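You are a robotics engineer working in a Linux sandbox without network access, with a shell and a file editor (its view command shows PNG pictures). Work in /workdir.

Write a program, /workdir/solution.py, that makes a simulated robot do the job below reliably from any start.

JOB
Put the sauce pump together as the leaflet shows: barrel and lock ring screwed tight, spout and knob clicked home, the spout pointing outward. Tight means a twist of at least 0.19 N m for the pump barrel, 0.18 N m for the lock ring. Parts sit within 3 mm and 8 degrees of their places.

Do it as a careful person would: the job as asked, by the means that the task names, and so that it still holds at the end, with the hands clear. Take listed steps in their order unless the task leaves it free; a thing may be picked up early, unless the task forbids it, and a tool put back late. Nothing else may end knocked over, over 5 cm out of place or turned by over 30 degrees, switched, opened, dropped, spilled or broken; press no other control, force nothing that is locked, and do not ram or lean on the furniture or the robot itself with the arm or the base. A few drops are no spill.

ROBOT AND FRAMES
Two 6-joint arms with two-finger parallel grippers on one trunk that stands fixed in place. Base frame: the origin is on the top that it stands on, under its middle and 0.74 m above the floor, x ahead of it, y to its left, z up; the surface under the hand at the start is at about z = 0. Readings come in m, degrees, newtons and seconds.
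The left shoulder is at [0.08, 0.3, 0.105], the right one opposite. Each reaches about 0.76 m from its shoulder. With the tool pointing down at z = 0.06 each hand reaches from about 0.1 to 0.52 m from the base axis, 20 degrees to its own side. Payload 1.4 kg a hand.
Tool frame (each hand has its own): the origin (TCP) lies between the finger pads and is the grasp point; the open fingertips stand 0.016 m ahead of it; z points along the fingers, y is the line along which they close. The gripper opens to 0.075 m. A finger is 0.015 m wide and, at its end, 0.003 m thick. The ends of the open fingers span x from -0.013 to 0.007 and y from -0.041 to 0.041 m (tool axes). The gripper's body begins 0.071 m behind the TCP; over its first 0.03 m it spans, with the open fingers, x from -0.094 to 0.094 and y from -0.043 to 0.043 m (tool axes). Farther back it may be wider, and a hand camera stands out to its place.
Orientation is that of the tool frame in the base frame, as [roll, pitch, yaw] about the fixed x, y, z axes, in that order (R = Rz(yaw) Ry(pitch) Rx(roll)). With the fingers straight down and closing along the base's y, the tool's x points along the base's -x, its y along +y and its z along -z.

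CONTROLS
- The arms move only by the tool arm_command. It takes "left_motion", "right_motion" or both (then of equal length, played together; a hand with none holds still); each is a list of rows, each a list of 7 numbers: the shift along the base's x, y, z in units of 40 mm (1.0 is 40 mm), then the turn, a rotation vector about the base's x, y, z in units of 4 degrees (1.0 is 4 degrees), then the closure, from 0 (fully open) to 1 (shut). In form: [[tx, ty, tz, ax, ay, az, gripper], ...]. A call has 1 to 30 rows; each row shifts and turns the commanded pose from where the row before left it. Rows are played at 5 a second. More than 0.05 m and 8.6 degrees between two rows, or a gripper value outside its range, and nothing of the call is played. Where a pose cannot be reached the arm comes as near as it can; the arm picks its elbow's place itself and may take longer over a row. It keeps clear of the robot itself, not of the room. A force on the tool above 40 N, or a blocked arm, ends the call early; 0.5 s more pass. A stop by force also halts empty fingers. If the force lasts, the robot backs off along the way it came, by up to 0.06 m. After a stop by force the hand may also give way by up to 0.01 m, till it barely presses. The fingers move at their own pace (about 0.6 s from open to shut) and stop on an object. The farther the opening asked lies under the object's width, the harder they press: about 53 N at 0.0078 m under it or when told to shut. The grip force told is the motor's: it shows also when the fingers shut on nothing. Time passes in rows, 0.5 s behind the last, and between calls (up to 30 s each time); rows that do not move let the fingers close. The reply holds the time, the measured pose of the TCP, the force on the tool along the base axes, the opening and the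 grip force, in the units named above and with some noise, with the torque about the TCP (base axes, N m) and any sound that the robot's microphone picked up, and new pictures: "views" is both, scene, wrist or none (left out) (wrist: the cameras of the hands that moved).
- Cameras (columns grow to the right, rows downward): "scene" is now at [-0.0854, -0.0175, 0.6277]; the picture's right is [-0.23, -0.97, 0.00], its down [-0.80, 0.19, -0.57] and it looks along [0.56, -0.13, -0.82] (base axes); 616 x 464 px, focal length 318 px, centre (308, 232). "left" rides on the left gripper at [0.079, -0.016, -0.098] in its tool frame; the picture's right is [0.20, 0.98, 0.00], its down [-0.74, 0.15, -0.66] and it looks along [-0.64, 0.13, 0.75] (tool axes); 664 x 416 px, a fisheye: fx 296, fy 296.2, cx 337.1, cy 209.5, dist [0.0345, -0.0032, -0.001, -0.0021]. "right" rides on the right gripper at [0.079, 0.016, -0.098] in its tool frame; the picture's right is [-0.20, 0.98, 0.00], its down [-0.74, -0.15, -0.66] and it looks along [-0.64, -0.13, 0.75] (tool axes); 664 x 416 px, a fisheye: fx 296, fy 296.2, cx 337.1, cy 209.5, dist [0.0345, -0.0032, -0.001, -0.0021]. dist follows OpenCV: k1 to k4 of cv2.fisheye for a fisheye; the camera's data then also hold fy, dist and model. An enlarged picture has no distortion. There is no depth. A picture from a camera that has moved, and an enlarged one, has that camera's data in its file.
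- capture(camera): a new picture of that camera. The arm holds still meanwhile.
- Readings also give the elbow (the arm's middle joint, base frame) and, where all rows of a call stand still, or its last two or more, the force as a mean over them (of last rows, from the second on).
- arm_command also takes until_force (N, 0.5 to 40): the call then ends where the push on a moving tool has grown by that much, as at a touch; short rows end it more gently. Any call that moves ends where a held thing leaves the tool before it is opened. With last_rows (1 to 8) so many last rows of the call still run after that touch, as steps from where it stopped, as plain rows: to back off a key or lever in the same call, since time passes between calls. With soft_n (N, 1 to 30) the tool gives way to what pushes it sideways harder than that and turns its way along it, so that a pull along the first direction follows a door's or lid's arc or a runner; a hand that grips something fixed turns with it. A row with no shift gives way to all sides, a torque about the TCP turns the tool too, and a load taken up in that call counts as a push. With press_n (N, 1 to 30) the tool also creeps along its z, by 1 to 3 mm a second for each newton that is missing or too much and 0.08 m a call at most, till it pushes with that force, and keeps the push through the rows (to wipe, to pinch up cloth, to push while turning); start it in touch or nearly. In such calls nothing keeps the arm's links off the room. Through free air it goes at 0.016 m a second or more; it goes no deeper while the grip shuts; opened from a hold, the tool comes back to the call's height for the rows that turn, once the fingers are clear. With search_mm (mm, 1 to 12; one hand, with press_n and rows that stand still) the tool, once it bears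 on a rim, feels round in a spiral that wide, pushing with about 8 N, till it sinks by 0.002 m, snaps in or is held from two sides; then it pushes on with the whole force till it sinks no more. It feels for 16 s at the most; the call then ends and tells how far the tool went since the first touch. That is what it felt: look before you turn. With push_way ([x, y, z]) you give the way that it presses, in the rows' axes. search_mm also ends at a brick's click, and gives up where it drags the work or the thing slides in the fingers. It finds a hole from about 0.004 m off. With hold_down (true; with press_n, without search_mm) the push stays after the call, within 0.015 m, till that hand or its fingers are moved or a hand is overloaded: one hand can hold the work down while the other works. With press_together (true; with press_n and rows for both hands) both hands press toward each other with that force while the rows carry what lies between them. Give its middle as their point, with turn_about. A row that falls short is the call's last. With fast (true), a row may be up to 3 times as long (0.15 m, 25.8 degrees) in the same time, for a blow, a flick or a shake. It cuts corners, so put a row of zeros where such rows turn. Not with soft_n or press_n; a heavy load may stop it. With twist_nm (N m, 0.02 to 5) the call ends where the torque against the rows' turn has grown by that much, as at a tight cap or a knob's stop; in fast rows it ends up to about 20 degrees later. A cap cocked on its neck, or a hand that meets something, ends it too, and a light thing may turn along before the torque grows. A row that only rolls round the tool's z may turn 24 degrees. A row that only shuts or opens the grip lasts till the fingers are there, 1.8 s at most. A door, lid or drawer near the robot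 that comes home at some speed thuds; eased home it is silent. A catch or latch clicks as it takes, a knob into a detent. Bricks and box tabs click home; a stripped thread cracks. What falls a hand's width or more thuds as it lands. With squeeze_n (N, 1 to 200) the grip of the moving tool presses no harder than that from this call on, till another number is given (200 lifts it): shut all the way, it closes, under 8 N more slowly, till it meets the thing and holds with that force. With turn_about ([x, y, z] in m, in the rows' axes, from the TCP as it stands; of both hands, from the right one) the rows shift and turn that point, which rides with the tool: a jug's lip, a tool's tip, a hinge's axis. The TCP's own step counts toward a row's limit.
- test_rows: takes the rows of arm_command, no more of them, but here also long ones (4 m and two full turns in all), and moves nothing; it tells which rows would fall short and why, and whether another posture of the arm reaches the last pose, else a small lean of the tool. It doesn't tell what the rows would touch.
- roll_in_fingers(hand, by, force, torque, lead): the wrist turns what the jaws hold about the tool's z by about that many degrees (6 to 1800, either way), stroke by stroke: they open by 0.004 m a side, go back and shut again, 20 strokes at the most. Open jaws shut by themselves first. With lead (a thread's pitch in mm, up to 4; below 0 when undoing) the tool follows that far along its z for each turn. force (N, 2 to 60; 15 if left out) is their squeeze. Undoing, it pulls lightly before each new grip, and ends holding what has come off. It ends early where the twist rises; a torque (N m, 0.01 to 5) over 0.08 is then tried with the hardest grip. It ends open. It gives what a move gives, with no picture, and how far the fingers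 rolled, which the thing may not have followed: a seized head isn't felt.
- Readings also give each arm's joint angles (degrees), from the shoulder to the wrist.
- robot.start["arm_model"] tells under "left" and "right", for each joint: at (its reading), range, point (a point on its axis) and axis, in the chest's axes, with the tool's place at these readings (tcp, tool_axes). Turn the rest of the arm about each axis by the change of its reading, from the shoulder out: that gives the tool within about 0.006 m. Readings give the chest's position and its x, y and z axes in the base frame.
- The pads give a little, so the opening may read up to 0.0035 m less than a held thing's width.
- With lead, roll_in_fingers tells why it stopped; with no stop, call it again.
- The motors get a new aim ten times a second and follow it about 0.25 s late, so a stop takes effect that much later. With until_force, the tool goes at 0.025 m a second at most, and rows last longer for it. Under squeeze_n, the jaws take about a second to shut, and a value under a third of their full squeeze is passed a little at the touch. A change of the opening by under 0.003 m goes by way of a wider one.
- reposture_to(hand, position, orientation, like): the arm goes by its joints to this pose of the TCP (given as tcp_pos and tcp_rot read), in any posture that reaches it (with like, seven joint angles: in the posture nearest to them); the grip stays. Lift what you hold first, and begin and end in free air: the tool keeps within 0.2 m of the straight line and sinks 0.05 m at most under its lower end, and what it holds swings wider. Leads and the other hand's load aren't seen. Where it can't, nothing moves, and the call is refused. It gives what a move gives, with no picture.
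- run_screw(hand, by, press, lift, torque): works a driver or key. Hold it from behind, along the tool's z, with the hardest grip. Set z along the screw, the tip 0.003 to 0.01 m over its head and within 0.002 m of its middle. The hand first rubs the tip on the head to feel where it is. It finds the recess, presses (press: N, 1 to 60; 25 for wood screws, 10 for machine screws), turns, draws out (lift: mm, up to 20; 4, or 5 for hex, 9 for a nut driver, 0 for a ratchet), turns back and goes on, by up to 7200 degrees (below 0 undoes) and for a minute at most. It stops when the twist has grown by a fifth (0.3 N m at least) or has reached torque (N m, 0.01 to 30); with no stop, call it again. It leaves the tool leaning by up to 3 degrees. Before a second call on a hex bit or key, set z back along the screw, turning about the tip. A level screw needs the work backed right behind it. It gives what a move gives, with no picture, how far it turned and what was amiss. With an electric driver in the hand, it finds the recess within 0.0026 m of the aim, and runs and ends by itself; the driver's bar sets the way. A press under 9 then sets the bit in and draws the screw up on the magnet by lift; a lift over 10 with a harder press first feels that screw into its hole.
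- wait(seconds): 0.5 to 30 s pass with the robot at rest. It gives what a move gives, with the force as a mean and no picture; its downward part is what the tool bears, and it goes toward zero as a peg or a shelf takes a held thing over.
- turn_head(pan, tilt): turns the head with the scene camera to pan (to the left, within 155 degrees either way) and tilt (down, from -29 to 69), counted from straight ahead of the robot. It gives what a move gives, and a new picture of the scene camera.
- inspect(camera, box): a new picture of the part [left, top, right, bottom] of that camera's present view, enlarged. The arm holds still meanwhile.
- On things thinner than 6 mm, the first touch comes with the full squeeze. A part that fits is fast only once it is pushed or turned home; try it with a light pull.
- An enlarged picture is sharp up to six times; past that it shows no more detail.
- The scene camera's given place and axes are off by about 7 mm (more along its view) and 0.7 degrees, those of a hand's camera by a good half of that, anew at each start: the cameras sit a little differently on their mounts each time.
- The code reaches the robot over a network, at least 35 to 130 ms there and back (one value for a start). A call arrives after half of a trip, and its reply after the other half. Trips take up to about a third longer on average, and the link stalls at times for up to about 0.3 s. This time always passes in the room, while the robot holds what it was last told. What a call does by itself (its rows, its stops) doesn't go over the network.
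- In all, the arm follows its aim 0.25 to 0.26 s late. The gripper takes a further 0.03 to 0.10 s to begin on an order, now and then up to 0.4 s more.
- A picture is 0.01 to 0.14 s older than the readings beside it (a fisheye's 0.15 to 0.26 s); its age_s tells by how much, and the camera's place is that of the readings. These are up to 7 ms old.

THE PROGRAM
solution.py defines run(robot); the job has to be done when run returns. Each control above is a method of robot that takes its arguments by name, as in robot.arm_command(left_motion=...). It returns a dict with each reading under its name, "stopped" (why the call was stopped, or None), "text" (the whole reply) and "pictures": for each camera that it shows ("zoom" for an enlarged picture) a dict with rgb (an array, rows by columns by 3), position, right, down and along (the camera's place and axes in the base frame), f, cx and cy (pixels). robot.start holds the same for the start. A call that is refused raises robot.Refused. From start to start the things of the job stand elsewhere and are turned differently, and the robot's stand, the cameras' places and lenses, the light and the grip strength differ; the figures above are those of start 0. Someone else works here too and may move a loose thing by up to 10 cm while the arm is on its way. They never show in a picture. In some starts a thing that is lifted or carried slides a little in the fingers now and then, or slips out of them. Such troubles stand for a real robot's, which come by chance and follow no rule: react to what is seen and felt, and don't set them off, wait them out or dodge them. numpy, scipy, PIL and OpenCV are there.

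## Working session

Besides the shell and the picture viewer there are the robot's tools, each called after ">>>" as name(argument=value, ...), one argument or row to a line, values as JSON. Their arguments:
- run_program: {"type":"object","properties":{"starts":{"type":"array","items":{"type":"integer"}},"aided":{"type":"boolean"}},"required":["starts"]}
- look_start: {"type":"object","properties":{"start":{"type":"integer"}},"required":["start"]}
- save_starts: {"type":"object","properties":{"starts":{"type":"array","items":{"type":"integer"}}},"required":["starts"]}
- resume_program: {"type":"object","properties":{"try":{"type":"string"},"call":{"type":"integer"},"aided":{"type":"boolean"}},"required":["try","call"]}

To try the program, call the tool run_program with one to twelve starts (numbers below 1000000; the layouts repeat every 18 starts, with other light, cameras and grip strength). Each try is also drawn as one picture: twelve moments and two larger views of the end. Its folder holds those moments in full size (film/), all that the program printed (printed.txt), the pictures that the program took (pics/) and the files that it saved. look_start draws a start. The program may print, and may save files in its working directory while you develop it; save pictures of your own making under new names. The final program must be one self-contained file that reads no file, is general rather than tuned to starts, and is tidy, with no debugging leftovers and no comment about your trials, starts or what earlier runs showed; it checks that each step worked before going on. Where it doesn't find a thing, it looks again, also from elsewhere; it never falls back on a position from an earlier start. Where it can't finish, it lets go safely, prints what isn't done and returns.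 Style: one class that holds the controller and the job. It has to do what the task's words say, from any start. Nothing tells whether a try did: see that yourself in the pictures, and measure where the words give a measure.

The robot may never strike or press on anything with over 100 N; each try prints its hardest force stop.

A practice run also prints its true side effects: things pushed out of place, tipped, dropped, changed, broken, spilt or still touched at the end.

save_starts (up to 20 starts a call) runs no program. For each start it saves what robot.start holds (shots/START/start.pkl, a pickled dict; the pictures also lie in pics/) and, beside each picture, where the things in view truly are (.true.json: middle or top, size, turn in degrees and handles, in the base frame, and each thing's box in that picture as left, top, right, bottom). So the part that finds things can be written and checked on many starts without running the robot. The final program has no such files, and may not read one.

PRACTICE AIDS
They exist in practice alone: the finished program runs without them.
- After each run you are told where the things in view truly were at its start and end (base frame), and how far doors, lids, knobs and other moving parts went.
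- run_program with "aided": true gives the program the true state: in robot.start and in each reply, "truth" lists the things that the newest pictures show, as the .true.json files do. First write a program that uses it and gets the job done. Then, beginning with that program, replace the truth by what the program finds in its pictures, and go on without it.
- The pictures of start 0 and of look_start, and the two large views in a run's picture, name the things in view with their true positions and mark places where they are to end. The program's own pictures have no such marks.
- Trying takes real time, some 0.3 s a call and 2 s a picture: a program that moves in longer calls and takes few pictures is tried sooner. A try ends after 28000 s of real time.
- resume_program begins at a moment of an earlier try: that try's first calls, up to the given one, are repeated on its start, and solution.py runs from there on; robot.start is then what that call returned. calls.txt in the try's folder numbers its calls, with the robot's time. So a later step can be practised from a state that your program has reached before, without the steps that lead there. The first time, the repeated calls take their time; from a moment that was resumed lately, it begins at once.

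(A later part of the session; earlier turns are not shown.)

```bash
cd /workdir && cat src/60_controller.py
```

```text
# ---------------------------------------------------------------- the controller and the job

PARKED = {hand: np.array([105 * side, 8, 68, 80, 0, 0]) * DEG for hand, side in SIDE.items()}
SEARCH_ORDER = ("lid", "stand", "spout", "barrel", "foot", "plunger", "gasket", "knob", "ring", "collar", "second collar",
                "spring", "large ball", "small ball")
# Poses for calibrating a hand: reach, swing toward the middle, roll, tilt (degrees) and height.
HIGH_POSES = ((0.17, 0, 35, 25, 0.2), (0.2, 10, 0, 15, 0.17), (0.2, 25, 60, 8, 0.165), (0.3, 25, 70, 15, 0.18),
              (0.33, 20, 100, 25, 0.22), (0.4, 45, 60, 25, 0.19), (0.32, 50, 0, 15, 0.18), (0.27, 65, 0, 30, 0.24),
              (0.36, 65, -95, 25, 0.2), (0.33, 70, -60, 10, 0.17), (0.2, 50, -50, 10, 0.17), (0.13, 45, -20, 15, 0.165))
LOW_POSES = ((0.15, 30, 0, 0, 0.06), (0.2, 0, 70, 10, 0.06), (0.36, 5, 90, 0, 0.06), (0.46, 25, 90, 20, 0.06),
             (0.3, 35, -30, 20, 0.06), (0.45, 55, 20, 15, 0.06), (0.33, 68, 0, 0, 0.06), (0.33, 68, -70, 0, 0.1),
             (0.2, 70, -80, 0, 0.06))
DOWN = [0.0, 0.0, -1.0]
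OUT_OF_REACH = "out of reach"
TRIES = 12


def plain(name, score):
    """Whether this score is proof of the part."""
    return score > {"spring": 0.32, "large ball": 0.4, "small ball": 0.4, "spout": 0.5}.get(name, 0.45)


class Trouble(Exception):
    """A step did not go as planned."""


class PumpAssembler:
    def __init__(self, robot):
        self.robot, self.state, self.sounds = robot, robot.start, ""
        self.arms = {hand: Arm(hand, np.zeros(24), nominal_mount(hand)) for hand in SIDE}
        self.opening = {hand: FULL_OPENING for hand in SIDE}
        self.load = {hand: None for hand in SIDE}
        self.jitter = {}                # how far each hand's mean place lies from the one last read
        self.free_pose = {}             # for a hand that has gone down to a part, the pose in free air that it came from
        self.parts = {}                 # the poses of the parts that no hand holds
        self.fitted = {}                # the poses of the pump's parts in the foot's frame
        self.site = None                # the foot's pose where the pump is built
        self.misfits = set()            # the parts that are stuck on the pump short of their seats
        self.refuted = {name: [UP] for name in SHAPES}      # the spots at which a hand has looked for a part in vain
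        self.last_seen = {}             # for a part that is lost, where it was last
        self.setbacks = 0               # how often the present step has failed
        self.scene_camera = self.frame = self.spots = self.first_picture = None
        self.surroundings = FIXTURE_POINTS
        self.chance = np.random.default_rng(0)

    # ------------------------------------------------------------ readings and motion

    def call(self, name, **arguments):
        try:
            reply = getattr(self.robot, name)(**arguments)
        except self.robot.Refused as refusal:
            raise Trouble(f"{name} was refused: {refusal}") from refusal
        self.state = reply if "clock" in reply else self.state
        self.sounds += str(reply.get("heard") or "")
        return reply

    def reading(self, hand):
        return pose(Rotation.from_euler("xyz", self.state[hand + "_tcp_rot"], degrees=True).as_matrix(), self.state[hand + "_tcp_pos"])

    def joints(self, hand):
        return joint_angles(hand, self.reading(hand))

    def tool(self, hand):
        return tool_pose(self.arms[hand], self.joints(hand))

    def width(self, hand):
        return self.state[hand + "_width"]

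    def play(self, hand, path, rest=0, **options):
        """Takes the arm through a list of joint angles, one to a row, holds it for rest rows, and tells what stopped it."""
        poses = [shifted(self.reading(hand), self.jitter.pop(hand, 0) if path else 0)]
        for q in path:
            poses += straight(poses[-1], link_frames(hand, q)[-1], 0.04, 8.4 * DEG)
        closure = float(np.clip(1 - self.opening[hand] / FULL_OPENING, 0, 1))
        rows = [[*(B - A)[:3, 3] / 0.04, *rotation_vector(B[:3, :3] @ A[:3, :3].T) / (4 * DEG), closure]
                for A, B in zip(poses, poses[1:])] + [[0.0] * 6 + [closure]] * rest
        for first in range(0, len(rows), 30):
            reply = self.call("arm_command", **{hand + "_motion": np.array(rows[first:first + 30]).tolist()}, **options)
            if self.load[hand] and self.width(hand) < (GRIPS[self.load[hand].name].width - 7) * MM:
                name = self.load[hand].name
                self.last_seen[name], self.load[hand] = spot_under(name, self.held(hand)), None
                raise Trouble(f"the {name} slipped out of the fingers")
            if reply["stopped"] or OUT_OF_REACH in reply["text"]:
                return reply["stopped"] or OUT_OF_REACH
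        return None

    def move(self, hand, T, step=0.008, **options):
        """Moves the fingers straight to T, by about step in a row."""
        poses = straight(shifted(self.tool(hand), self.jitter.get(hand, 0)), T, step, 4 * DEG)
        return self.play(hand, [joints_for(self.arms[hand], goal) for goal in poses], **options)

    def settle(self, hand, T, within=0.3 * MM):
        """Moves straight to T, corrects what the joints' friction leaves and tells whether the hand is there. Each move
        ends a little off by chance, so each further miss is corrected by a smaller share."""
        rounds = stops = 0
        for _ in range(6):
            stopped = self.move(hand, T, 0.005, until_force=15)
            miss, stops = (T - self.tool(hand))[:3, 3], stops + bool(stopped)
            if stops == 2:
                break
            rounds = 1 if stopped or norm(miss) > 2 * MM else rounds + 1
            self.jitter[hand] = miss * (1 - 1 / rounds)
            if rounds == 3 or rounds == 2 and norm(miss) < within:
                break
        return norm(miss) < 3 * MM

    def reach(self, hand, T, within=0.3 * MM):
        if not self.settle(hand, T, within):
            raise Trouble(f"something is in the way of the {hand} hand")

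    def obstacles(self, without=()):
        return np.vstack([self.surroundings] + [apply(T, SURFACES[name]) for name, T in self.parts.items() if name not in without])

    def travel(self, hand, goal):
        """Takes the arm through free air to the goal's joint angles."""
        way = free_way(self.arms[hand], self.joints(hand), goal, self.opening[hand], self.obstacles(), self.load[hand])
        if way is None:
            raise Trouble(f"the {hand} arm finds no free way")
        self.free_pose.pop(hand, None)
        stopped = self.play(hand, joint_steps(hand, way, 0.025), rest=1)
        if stopped:
            self.play(hand, [], rest=3)
            if np.abs(self.joints(hand) - goal).max() > 3 * DEG:
                raise Trouble(f"the {hand} arm was stopped on its way: {stopped}")

    def hover(self, hand, T):
        """Takes one hand through free air to T, from where it may go down, with the other arm out of the way."""
        self.park(OTHER[hand])
        self.travel(hand, joints_for(self.arms[hand], T))
        self.free_pose[hand] = T

    def withdraw(self, hand):
        """Rises straight up to where the hand is free; if its joints do not allow that, it turns as it was there."""
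        T = self.tool(hand)
        free = self.free_pose.get(hand, T)
        above = np.r_[T[:2, 3], free[2, 3]]
        if free[2, 3] > T[2, 3] + 2 * MM and self.move(hand, pose(T[:3, :3], above), rest=1) == OUT_OF_REACH:
            self.move(hand, pose(free[:3, :3], above), rest=1)

    def park(self, hand):
        if np.abs(self.joints(hand) - PARKED[hand]).max() > 3 * DEG:
            self.travel(hand, PARKED[hand])

    def set_opening(self, hand, opening, **options):
        self.opening[hand] = min(opening, FULL_OPENING)
        self.play(hand, [], rest=1, **options)

    # ------------------------------------------------------------ seeing

    def camera(self, name):
        return self.scene_camera if name == "scene" else self.tool(name) @ self.arms[name].mount

    def picture(self, camera, box=None):
        """A whole or an enlarged picture, with the camera's true pose."""
        if box is None:
            picture = self.call("capture", camera=camera)["pictures"][camera]
        else:
            picture = self.call("inspect", camera=camera, box=[int(round(side)) for side in box])["pictures"]["zoom"]
        picture = dict(picture, rgb=np.asarray(picture["rgb"], np.float32), pose=self.camera(camera))
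        if camera != "scene":
            picture["joints"] = self.joints(camera)
        return picture

    def close_up(self, camera, points):
        """An enlarged picture of the place of these points."""
        lens = self.robot.start["pictures"][camera]
        size = np.array(np.shape(lens["rgb"])[1::-1])
        pixels = project(lens, points, self.camera(camera))
        half = np.clip(0.55 * np.ptp(pixels, axis=0) + 8, size / 12, size / 2)
        middle = np.clip((pixels.max(0) + pixels.min(0)) / 2, half, size - half)
        return self.picture(camera, (*(middle - half), *(middle + half)))

    def tiles(self):
        """A whole scene picture, and enlarged ones that cover the bench."""
        whole = self.picture("scene")
        centre, size = np.array([whole["cx"], whole["cy"]]), np.array(whole["rgb"].shape[1::-1])
        half = size * whole["f"] / 2400
        middles = [np.clip(centre + whole["f"] * np.array([u, v]), half, size - half)
                   for v in (-0.31, 0.03, 0.37) for u in (-0.69, -0.23, 0.23, 0.69)]
        return whole, [self.picture("scene", (*(middle - half), *(middle + half))) for middle in middles]

    def solids(self, without=()):
        return [(SHAPES[name], T) for name, T in self.parts.items() if name not in without]

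    def hiding(self, without):
        """Tells how far points lie from all that may hide the named parts."""
        hands = [(inverse(self.tool(hand)), self.width(hand)) for hand in SIDE]
        solids = self.solids(without) + [(SHAPES[load.name], self.held(hand))
                                         for hand, load in self.load.items() if load and load.name not in without]

        def hidden(points):
            fingers = [finger_distance(apply(back, points), width) - MM for back, width in hands]
            return np.minimum.reduce(fingers + [distance_to(solids, points)])

        return hidden

    def fit(self, picture, name, T, spread, pivot=None):
        """The pose of a part near T and its score."""
        return locate(picture, SHAPES[name], T, T if pivot is None else pivot, spread, self.hiding([name]))

    def fit_widely(self, picture, name, T, spread, pivot=None):
        """As fit, but takes a pose several times as far off if that is clearly better."""
        near, far = (self.fit(picture, name, T, times * np.array(spread), pivot) for times in (1, 3.5))
        return far if far[1] > near[1] + 0.05 else near

    def measure(self, hand, name, T):
        """The pose of a part that should rest at T, from a hand's picture; None if it is not there."""
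        picture = self.close_up(hand, apply(T, SURFACES[name]))
        T, score = self.fit_widely(picture, name, T, resting_spread(SHAPES[name], T, 1.5 * MM, 1.5 * DEG), footing(T))
        return T if plain(name, score + 0.08) else None

    def pump_points(self):
        return np.vstack([apply(self.parts[name], SURFACES[name]) for name in self.fitted])

    def place_pump(self, T):
        self.parts.update({name: T @ seat for name, seat in self.fitted.items()})

    def fit_pump(self, picture, focus, spread):
        """Sees where the pump, as far as it is built, stands, unless it is hidden; focus is the point that matters most."""
        solids = [(SHAPES[name], seat) for name, seat in self.fitted.items() if name not in INNER_PARTS]
        T, score = locate(picture, solids, self.site, pose(p=focus), spread, self.hiding(self.fitted))
        if score == 0:
            return
        for turn in (0, -15, 15) if score < 0.55 else ():
            wide = locate(picture, solids, self.site @ standing(0, 0, 0, turn * DEG), pose(p=focus), (5 * MM, 5 * MM, 0, 0, 0, 6 * DEG),
                          self.hiding(self.fitted))
            T, score = wide if wide[1] > score + 0.05 else (T, score)
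        if score < (0.42 if self.setbacks < 2 else 0.32):
            raise Trouble("the pump is not where it was")
        if "lid" in self.fitted and "spout" not in self.fitted and gap(self.site, T)[1] > DEG:
            T = self.foot_under_lid(picture, T)
        self.place_pump(T)
        self.site = self.site if gap(self.site, T)[0] < 2 * MM and gap(self.site, T)[1] < DEG else standing(*T[:2, 3], 0, heading(T))

    def foot_under_lid(self, picture, T):
        """The foot's pose if the pump seems to have turned to T; until the spout is in, the lid may turn alone."""
        self.place_pump(T)
        unturned = T @ standing(0, 0, 0, heading(self.site) - heading(T))
        foot, score = self.fit_widely(picture, "foot", unturned, (0, 0, 0, 0, 0, 3 * DEG))
        foot = foot if plain("foot", score) else unturned
        self.fitted["lid"] = inverse(foot) @ self.parts["lid"]
        return foot

    def find_pump(self, picture):
        """Looks all over a scene picture for the pump."""
        marker = next(name for name in ("ring", "lid", "barrel", "foot") if name in self.fitted)
        spots = self.spots[~self.behind_arms(self.spots)] + UP * self.fitted[marker][2, 3]
        T = find_resting(picture, SHAPES[marker], spots, self.solids(self.fitted))[0]
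        solids = [(SHAPES[name], seat) for name, seat in self.fitted.items() if name not in INNER_PARTS]
        sites = [self.site] + [standing(*T[:2, 3], 0, yaw * DEG) for yaw in range(0, 360, 20) if T is not None]
        fits = [locate(picture, solids, site, site, (2 * MM, 2 * MM, 0, 0, 0, 6 * DEG), self.hiding(self.fitted)) for site in sites]
        self.site = max(fits, key=lambda fit: fit[1])[0]
        self.place_pump(self.site)

    def see_pump(self):
        """Measures the pump with the scene camera, and gives the picture."""
        for hand in SIDE:
            self.park(hand)
        picture = self.close_up("scene", self.pump_points())
        self.fit_pump(picture, self.site[:3, 3], (3 * MM, 3 * MM, 0, 0, 0, 3 * DEG))
        self.site = self.parts["foot"]
        for name in (name for name in PLAY if name in self.fitted):
            seat = in_line(name, SEATS[name].home) @ standing(0, 0, 0, heading(self.fitted[name]))
            T, score = self.fit(picture, name, self.site @ seat, PLAY[name])
            if plain(name, score):
                self.parts[name], self.fitted[name] = T, inverse(self.site) @ T
        return picture

    # ------------------------------------------------------------ calibrating and finding

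    def survey(self):
        """Swings the arms aside, calibrates the scene camera and finds the parts."""
        for hand in SIDE:
            if self.tool(hand)[2, 3] < 0.18 and abs(self.joints(hand)[0]) < 45 * DEG:
                self.move(hand, pose(tool_axes(0, 20 * DEG), self.tool(hand)[:3, 3] + (-0.03, 0, 0.09)), 0.025)
            self.park(hand)
        for pan, tilt in ((0, 60), (4, 63), (-4, 58)):
            view = self.call("turn_head", pan=pan, tilt=tilt)["pictures"]["scene"]
            axes = Rotation.from_matrix(np.array([view["right"], view["down"], view["along"]]).T)
            self.scene_camera = pose(axes.as_matrix(), view["position"])
            whole, tiles = self.tiles()
            calibration = calibrate_scene(whole, tiles)
            if calibration is not None:
                break
        else:
            raise Trouble("the tape frame and the arms' base plates are not seen")
        self.scene_camera, self.frame = calibration
        whole["pose"] = self.scene_camera
        walls = leaflet_walls(whole, self.frame)
        self.spots = bench_spots(self.frame, walls)
        self.surroundings = np.vstack([FIXTURE_POINTS, walls, next_kit(self.frame)])
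        self.first_picture = mosaic(whole, tiles)
        self.take_stock(self.first_picture)

    def behind_arms(self, points):
        """Which points the arms hide from the scene camera."""
        bones = [apply(self.tool(hand), HAND_CORNERS * 0.8) for hand in SIDE]
        for hand in SIDE:
            joints = [frame[:3, 3] for frame in link_frames(hand, self.joints(hand))]
            bones += [np.linspace(a, b, 12) for a, b in zip(joints, joints[1:])]
        return shaded(self.scene_camera[:3, 3], points, np.vstack(bones), 0.045)

    def unseen(self, points, without=()):
        """Which points on the bench the scene camera cannot see."""
        return self.behind_arms(points) | shaded(self.scene_camera[:3, 3], points, self.obstacles(without), 0.008)

    def fit_spout(self, picture, T):
        """The pose of the spout near T, turned about its tube as explains the most edges, and its score."""
        def explained(fit):
            return fit[1] * outline_length(picture, SHAPES["spout"], fit[0], self.hiding(["spout"]))

        spread = (0.7 * MM, 0.7 * MM, 0.3 * MM, 0.01, 0.01, 0.1)
        turned = [pose(rot_z(yaw * DEG) @ T[:3, :3], T[:3, 3]) for yaw in range(0, 360, 15)]
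        return max((self.fit(picture, "spout", guess, spread) for guess in turned), key=explained)

    def find(self, picture, name, spots):
        """Looks for a loose part at these spots of a picture, and tells whether it is there. One that has been lost
        may have fallen over, or onto another part."""
        shape, solids, fits = SHAPES[name], self.solids([name, "spout"] if name == "stand" else [name]), [(None, 0.0)]
        spots = spots[cKDTree(self.refuted[name]).query(spots)[0] > max(0.01, top(name) / 4)]
        if name != "spout":
            fits.append(find_resting(picture, shape, spots, solids))
        elif "stand" in self.parts:
            fits.append(self.fit_spout(picture, self.parts["stand"] @ SPOUT_IN_STAND))
        if name in self.last_seen and shape.blocks and not plain(name, fits[-1][1] - 0.1):
            picture, spots = changes(picture, None if "joints" in picture else self.first_picture, spots)
            fits += [find_resting(picture, shape, spots, solids, fallen_poses(name))] if name in FALLS else []
            fits += [find_resting(picture, shape, on_plates(solids, spots), solids)] if name != "spout" else []
        T, score = max(fits, key=lambda fit: fit[1])
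        if plain(name, score):
            self.parts[name] = T
        return plain(name, score)

    def lose(self, name):
        self.last_seen[name] = spot_under(name, self.parts.pop(name))
        self.fitted.pop(name, None)
        self.misfits.discard(name)

    def refute(self, name):
        """Forgets a part, and looks for it elsewhere first."""
        self.lose(name)
        self.refuted[name].append(self.last_seen[name])

    def take_stock(self, picture):
        """Finds the loose parts in a scene picture. One that is not found is forgotten unless its place is hidden."""
        seen = self.spots[~self.behind_arms(self.spots)]
        for name in (name for name in SEARCH_ORDER if name not in {*self.fitted, *self.misfits}):
            if not self.find(picture, name, seen) and name in self.parts and not self.unseen(self.parts[name][:3, 3], [name]):
                self.lose(name)

    def look_at(self, spot, radius, aim):
        """A hand's picture of all within a radius of a spot, taken with the spot at aim in the tool frame;
        None if no arm gets there."""
        obstacles, hands = self.obstacles(), sorted(SIDE, key=lambda hand: norm(spot - self.tool(hand)[:3, 3]))
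        for tilt, hand, swing in product((0, 10, 20, 30, 45), hands, self.chance.permutation((-80, -40, 0, 40, 80))):
            R = tool_axes(np.arctan2(*(spot - shoulder(hand))[1::-1]) + swing * DEG, tilt * DEG)
            T = pose(R, spot - R @ (aim * np.array([1, SIDE[hand], 1])))
            q = joints_for(self.arms[hand], T)
            if joint_room(self.arms[hand], q) > 0 and travel_clearance(self.arms[hand], q, FULL_OPENING, obstacles, None) > 0.02:
                self.set_opening(hand, FULL_OPENING)
                self.hover(hand, T)
                self.play(hand, [], rest=2)
                return self.close_up(hand, spot + rim(block(radius / MM, 0, 0), 0, 0.02)[0])
        return None

    def search(self, name):
        """Looks for a part with the hand cameras, first near its last place and where the scene camera cannot see."""
        spots = self.spots[::23]
        near = np.exp(-(norm(spots - self.last_seen.get(name, UP)) / 0.08) ** 2)
        promise = (0.05 + self.unseen(spots) + 0.5 * near) * (np.exp(-(norm(spots[:, :2] - self.frame[:2]) / 0.3) ** 2) + 3 * near)
        promise *= floor_distance(self.solids(), spots) > 0
        views = norm(spots[::13, None] - spots) < 0.065
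        for _ in range(25):
            best = np.argmax(views @ promise)
            picture = self.look_at(spots[::13][best], 0.08, (0, 0, 0.16))
            if picture and self.find(picture, name, self.spots[norm(self.spots - spots[::13][best]) < 0.08]):
                return
            promise[views[best]] *= 0.02 + 0.5 * shaded(picture["pose"][:3, 3], spots[views[best]], self.obstacles(), 0.008) if picture else 0
        self.refuted[name] = [UP]
        raise Trouble(f"the {name} is nowhere to be seen")

    def pictures_from(self, hand, poses):
        """Hand pictures from these calibration poses, each raised as far as the parts under it need."""
        pictures, side, obstacles = [], SIDE[hand], self.obstacles()
        for reach, swing, roll, tilt, height in poses:
            R = tool_axes(-side * swing * DEG, tilt * DEG) @ rot_z(side * roll * DEG)
            T = pose(R, shoulder(hand) * (1, 1, 0) + rot_z(-side * swing * DEG) @ (reach, 0, height))
            for q in (joint_angles(hand, shifted(T, UP * rise)) for rise in (0, 0.02, 0.04, 0.06)):
                if joint_room(self.arms[hand], q) > 0 and travel_clearance(self.arms[hand], q, FULL_OPENING, obstacles, None) > 0.025:
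                    self.travel(hand, q)
                    pictures.append(self.picture(hand))
                    break
        return pictures

    def calibrate(self, hand):
        """Finds the arm's errors and its camera's mount from pictures of the tape frame."""
        self.set_opening(hand, FULL_OPENING)
        pictures = self.pictures_from(hand, HIGH_POSES)
        errors = calibrate_arm(hand, pictures, self.frame)
        if errors is None:
            raise Trouble(f"the {hand} hand's pictures of the tape frame do not agree")
        self.arms[hand] = Arm(hand, errors, calibrate_mount(hand, errors, pictures))
        pictures += self.pictures_from(hand, LOW_POSES)
        for _ in range(2):
            errors = fit_arm(hand, [sight_tape(hand, picture, errors, self.frame) for picture in pictures], errors)[0]
        self.arms[hand] = Arm(hand, errors, calibrate_mount(hand, errors, pictures))
        self.park(hand)
```

```bash
cd /workdir && cat src/70_handling.py
```

```text
    # ------------------------------------------------------------ taking and placing

    def approaches(self, name, T, lift, obstacles=None, holds=None):
        """The best approach to a part at T for each way of holding it that has one."""
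        obstacles, places = self.obstacles([name]) if obstacles is None else obstacles, turned_copies(name, T)
        ways = {Way(hand, *key): best_approach(self.arms[hand], name, places, held, lift, obstacles)
                for hand, (key, held) in product(SIDE, (holds or grasps(name, T)).items())}
        return {way: approach._replace(merit=approach.merit - self.setbacks * self.chance.uniform())
                for way, approach in ways.items() if approach}

    def takes(self, name):
        """The approaches to a loose part, which is looked for if it has not been found. What it rests on is no obstacle."""
        if name not in self.parts:
            self.search(name)
        T, obstacles = self.parts[name], self.obstacles([name])
        support = np.abs(obstacles[:, 2] - bottom(name, T)) < min(bottom(name, T), 2.5 * MM)
        return self.approaches(name, T, seat_lift(name) if name in self.misfits else pick_lift(name), obstacles[~support])

    def held(self, hand):
        return self.tool(hand) @ self.load[hand].place

    def holding(self, hand, T, tool=None):
        """The tool's pose that puts the held part at T; a round part is turned as this tool pose, or the present one, has it."""
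        name, place, _ = self.load[hand]
        if is_round(name):
            T = T @ standing(0, 0, 0, heading(inverse(T) @ (self.tool(hand) if tool is None else tool) @ place))
        return T @ inverse(place)

    def measure_load(self, hand, picture=None):
        """Sees how the part sits in the fingers, in which it may have slid, and tells whether it shows there.
        A ball finds its seat anyway."""
        name, tool = self.load[hand].name, self.tool(hand)
        if not SHAPES[name].blocks:
            return True
        picture = picture or self.close_up(hand, apply(self.held(hand), SURFACES[name]))
        spread = (MM, 0.2 * MM, MM, 0.3 * DEG, 2 * DEG, 0.3 * DEG)
        T, score = self.fit_widely(picture, name, self.held(hand), spread, tool @ pose(p=(0, 0, 0.008)))
        if score > 0.3:
            self.load[hand] = self.load[hand]._replace(place=inverse(tool) @ T)
        return score > 0.3

    def shut(self, hand, name):
        self.set_opening(hand, 0, squeeze_n=GRIPS[name].force)
        self.play(hand, [], rest=2)
        if not -5 * MM < self.width(hand) - GRIPS[name].width * MM < 3 * MM:
            raise Trouble(f"the fingers missed the {name}")

    def pick(self, hand, name, approach):
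        """Looks at a part from above it, takes it and lifts it."""
        grip = GRIPS[name]
        self.set_opening(hand, approach.opening)
        self.hover(hand, shifted(approach.tool, UP * approach.lift))
        self.play(hand, [], rest=1)
        expected, T = self.parts[name], self.measure(hand, name, self.parts[name])
        if T is None:
            self.refute(name)
            raise Trouble(f"the {name} is not where it was")
        self.parts[name] = T
        change = pose(p=(T - expected)[:3, 3]) if is_round(name) and not has_fallen(T) else footing(T) @ inverse(footing(expected))
        approach = approach._replace(place=change @ approach.place, tool=change @ approach.tool)
        self.move(hand, shifted(approach.tool, UP * approach.lift))
        self.reach(hand, approach.tool, 0.8 * MM)
        self.shut(hand, name)
        place = inverse(self.tool(hand)) @ self.parts.pop(name)
        self.load[hand] = Load(name, shifted(place, (0, -apply(place, (grip.xs[0] * MM, 0, grip.low * MM))[1], 0)), approach)
        self.misfits.discard(name)
        self.withdraw(hand)
        if name == "spout" and not has_fallen(T) and norm((T - self.parts["stand"])[:2, 3]) < 0.01:
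            self.shed_stand(hand)
        self.measure_load(hand)

    def stand_rests(self, picture):
        """Sees whether and where the spout's stand rests on the bench."""
        T, score = self.fit_widely(picture, "stand", self.parts["stand"], (MM, MM, 0.3 * MM, 0, 0, DEG))
        self.parts["stand"] = T if plain("stand", score) else self.parts["stand"]
        return plain("stand", score)

    def shed_stand(self, hand):
        """The stand may cling to the spout that has been drawn from it; then both are put down again."""
        if self.setbacks < 4 and not self.stand_rests(self.close_up(hand, apply(self.parts["stand"], SURFACES["stand"]))):
            source = self.load[hand].source
            self.move(hand, source.tool, 1.5 * MM, until_force=8, rest=2)
            if (self.tool(hand) - source.tool)[2, 3] < 0.015:
                self.release(hand, source.opening)
            raise Trouble("the stand came along with the spout")

    def hover_load(self, hand, approach):
        self.hover(hand, self.holding(hand, shifted(approach.place, UP * approach.lift), approach.tool))

    def release(self, hand, opening):
        """Lets go of the held part and withdraws; a hand that leans far backs away from it first."""
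        self.parts[self.load[hand].name], self.load[hand] = self.held(hand), None
        self.set_opening(hand, opening)
        if lean(self.tool(hand)) < 142 * DEG:
            self.move(hand, self.tool(hand) @ pose(p=(0, 0, -0.035)), 0.005)
        self.withdraw(hand)

    def touch_down(self, hand, approach):
        """Lowers the held part onto a free place, and looks that it has not met something there."""
        name, place = self.load[hand].name, approach.place
        T = approach.tool @ self.load[hand].place
        tool = off_bench(shifted(approach.tool, np.r_[(place - T)[:2, 3], bottom(name, place) - bottom(name, T)]))
        expected = apply(tool @ self.load[hand].place, SURFACES[name])
        self.settle(hand, shifted(tool, UP * 5 * MM), MM)
        self.move(hand, shifted(tool, -UP * MM), MM, until_force=8, rest=2)
        if self.setbacks < 2 and self.measure_load(hand) and (apply(self.held(hand), SURFACES[name]) - expected)[:, 2].max() > 4.5 * MM:
            raise Trouble(f"something lies under the {name}")

    def set_down(self, hand, approach):
        """Puts the held part on a free place, or the spout in its stand."""
        name, place = self.load[hand].name, approach.place
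        self.hover(hand, shifted(approach.tool, UP * approach.lift))
        self.play(hand, [], rest=1)
        guided = self.measure_load(hand) and name == "spout" and not has_fallen(place) and self.setbacks < TRIES - 1
        if not (guided and self.put_in(hand, lambda: self.sight_stand(hand, place), 6)):
            self.touch_down(hand, approach)
        self.release(hand, approach.opening)
        self.parts[name] = pose(place[:3, :3] @ rot_z(heading(inverse(place) @ self.parts[name])), place[:3, 3])
        T = self.measure(hand, name, self.parts[name])
        if T is None:
            self.lose(name)
            raise Trouble(f"the {name} does not rest where it was put")
        self.parts[name] = T

    def free_places(self, name, avoid, rest=np.eye(4)):
        """Poses in which a part rests like rest, with room round it, out of the pump's way and in easy reach; the best first."""
        if name == "spout" and not has_fallen(rest):
            return [self.parts["stand"] @ standing(0, 0, 0, yaw * DEG) @ SPOUT_IN_STAND for yaw in sorted(range(-180, 180, 15), key=abs)]
        others, body = self.obstacles([name]), SURFACES[name][::5]
        low, tall = (cKDTree(others[others[:, 2] > z, :2]) for z in (-1, 0.05))
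        best, found = np.array([0.3, 0.12 * np.sign(self.parts[name][1, 3])]), []
        yaws = range(0, 360, 45 if has_fallen(rest) else 360 if is_round(name) else 60)
        for x, y, yaw in product(np.arange(0.12, 0.46, 0.03), np.arange(-0.36, 0.37, 0.03), yaws):
            T = standing(x, y, 0, yaw * DEG) @ rest
            points = apply(T, body)[:, :2]
            room, hand_room = low.query(points)[0].min(), (low if top(name) > 0.05 else tall).query(points)[0].min()
            if room > 0.02 and norm(points - avoid[:2]).min() > 0.1 and (name == "foot" or not hinders(name, T, self.site)):
                found.append((norm(T[:2, 3] - best) + 5 * max(0.03 - room, 0) + 4 * max(0.06 - hand_room, 0) + 0.05 * self.chance.uniform(), T))
        return [T for _, T in sorted(found, key=lambda entry: entry[0])[:50 * len(yaws)]]

    def suits(self, name, place, onward):
        """Whether a part can go from a place to one of the onward approaches, if these are given."""
        return onward is None or best_way(self.approaches(name, place, pick_lift(name)), onward)

    def carry(self, name, takes, places, holds, onward=None):
        """Takes a part to the first of the places that it can get to and that suits; tells whether there was one."""
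        holds = {key: held for key, held in holds.items() if key in {way[1:] for way in takes}}
        for place in places if holds else ():
            puts = self.approaches(name, place, pick_lift(name), holds=holds)
            way = best_way(takes, puts)
            if way and self.suits(name, place, onward):
                self.pick(way.hand, name, takes[way])
                self.set_down(way.hand, puts[way])
                return True
        return False

    def set_aside(self, name, onward=None, avoid=np.ones(3)):
        """Stands a part on a free place away from the spot to avoid, if possible on one that suits the onward
        approaches. A fallen part may first have to be laid elsewhere."""
        for relaid in (False, True):
            takes, T, places = self.unblock(name), self.parts[name], self.free_places(name, avoid)
            holds = {key: off_bench(held) for key, held in grasps(name, T).items() if not (has_fallen(T) and key[2])}
            if self.carry(name, takes, places, holds, onward):
                return
            if relaid or not has_fallen(T):
                break
            raises = {way: put for place in places[:12] if self.suits(name, place, onward)
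                      for way, put in self.approaches(name, place, pick_lift(name), holds=holds).items()}
            beds = self.free_places(name, avoid, shifted(T, -spot_under(name, T)))
            if not (raises and self.carry(name, takes, beds, grasps(name, T), raises)):
                break
        if not (onward and self.carry(name, takes, self.chance.permutation(places), holds)):
            raise Trouble(f"there is no place to which the {name} can be moved")

    def unblock(self, name):
        """The approaches to a loose part, after neighbours that leave no room for the hand have been set aside."""
        for _ in range(4):
            takes, T = self.takes(name), self.parts[name]
            if takes:
                return takes
            loose = [part for part in self.parts if part not in (name, "stand", "spout", *self.fitted)]
            loose.sort(key=lambda part: norm(apply(self.parts[part], SURFACES[part]) - T[:3, 3] - UP * 0.05).min())
            blockers = next((loose[:count] for count in range(1, 6)
                             if self.approaches(name, T, pick_lift(name), self.obstacles([name, *loose[:count]]))), [])
            neighbour = next((part for part in blockers[::-1] if self.takes(part)), None)
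            if neighbour is None:
                break
            self.set_aside(neighbour, avoid=T[:3, 3])
        if has_fallen(T):
            self.refute(name)
        raise Trouble(f"no hand gets at the {name}")

    def fetch(self, name, target, lift):
        """Takes a part so that it can go to the target, by way of another place if need be; gives the hand and its approach."""
        for _ in range(3):
            takes, puts = self.unblock(name), self.approaches(name, target, lift)
            way = best_way(takes, puts)
            if way:
                self.pick(way.hand, name, takes[way])
                return way.hand, puts[way]
            if not puts:
                break
            self.set_aside(name, puts)
        raise Trouble(f"no hand can bring the {name} to its place")
```

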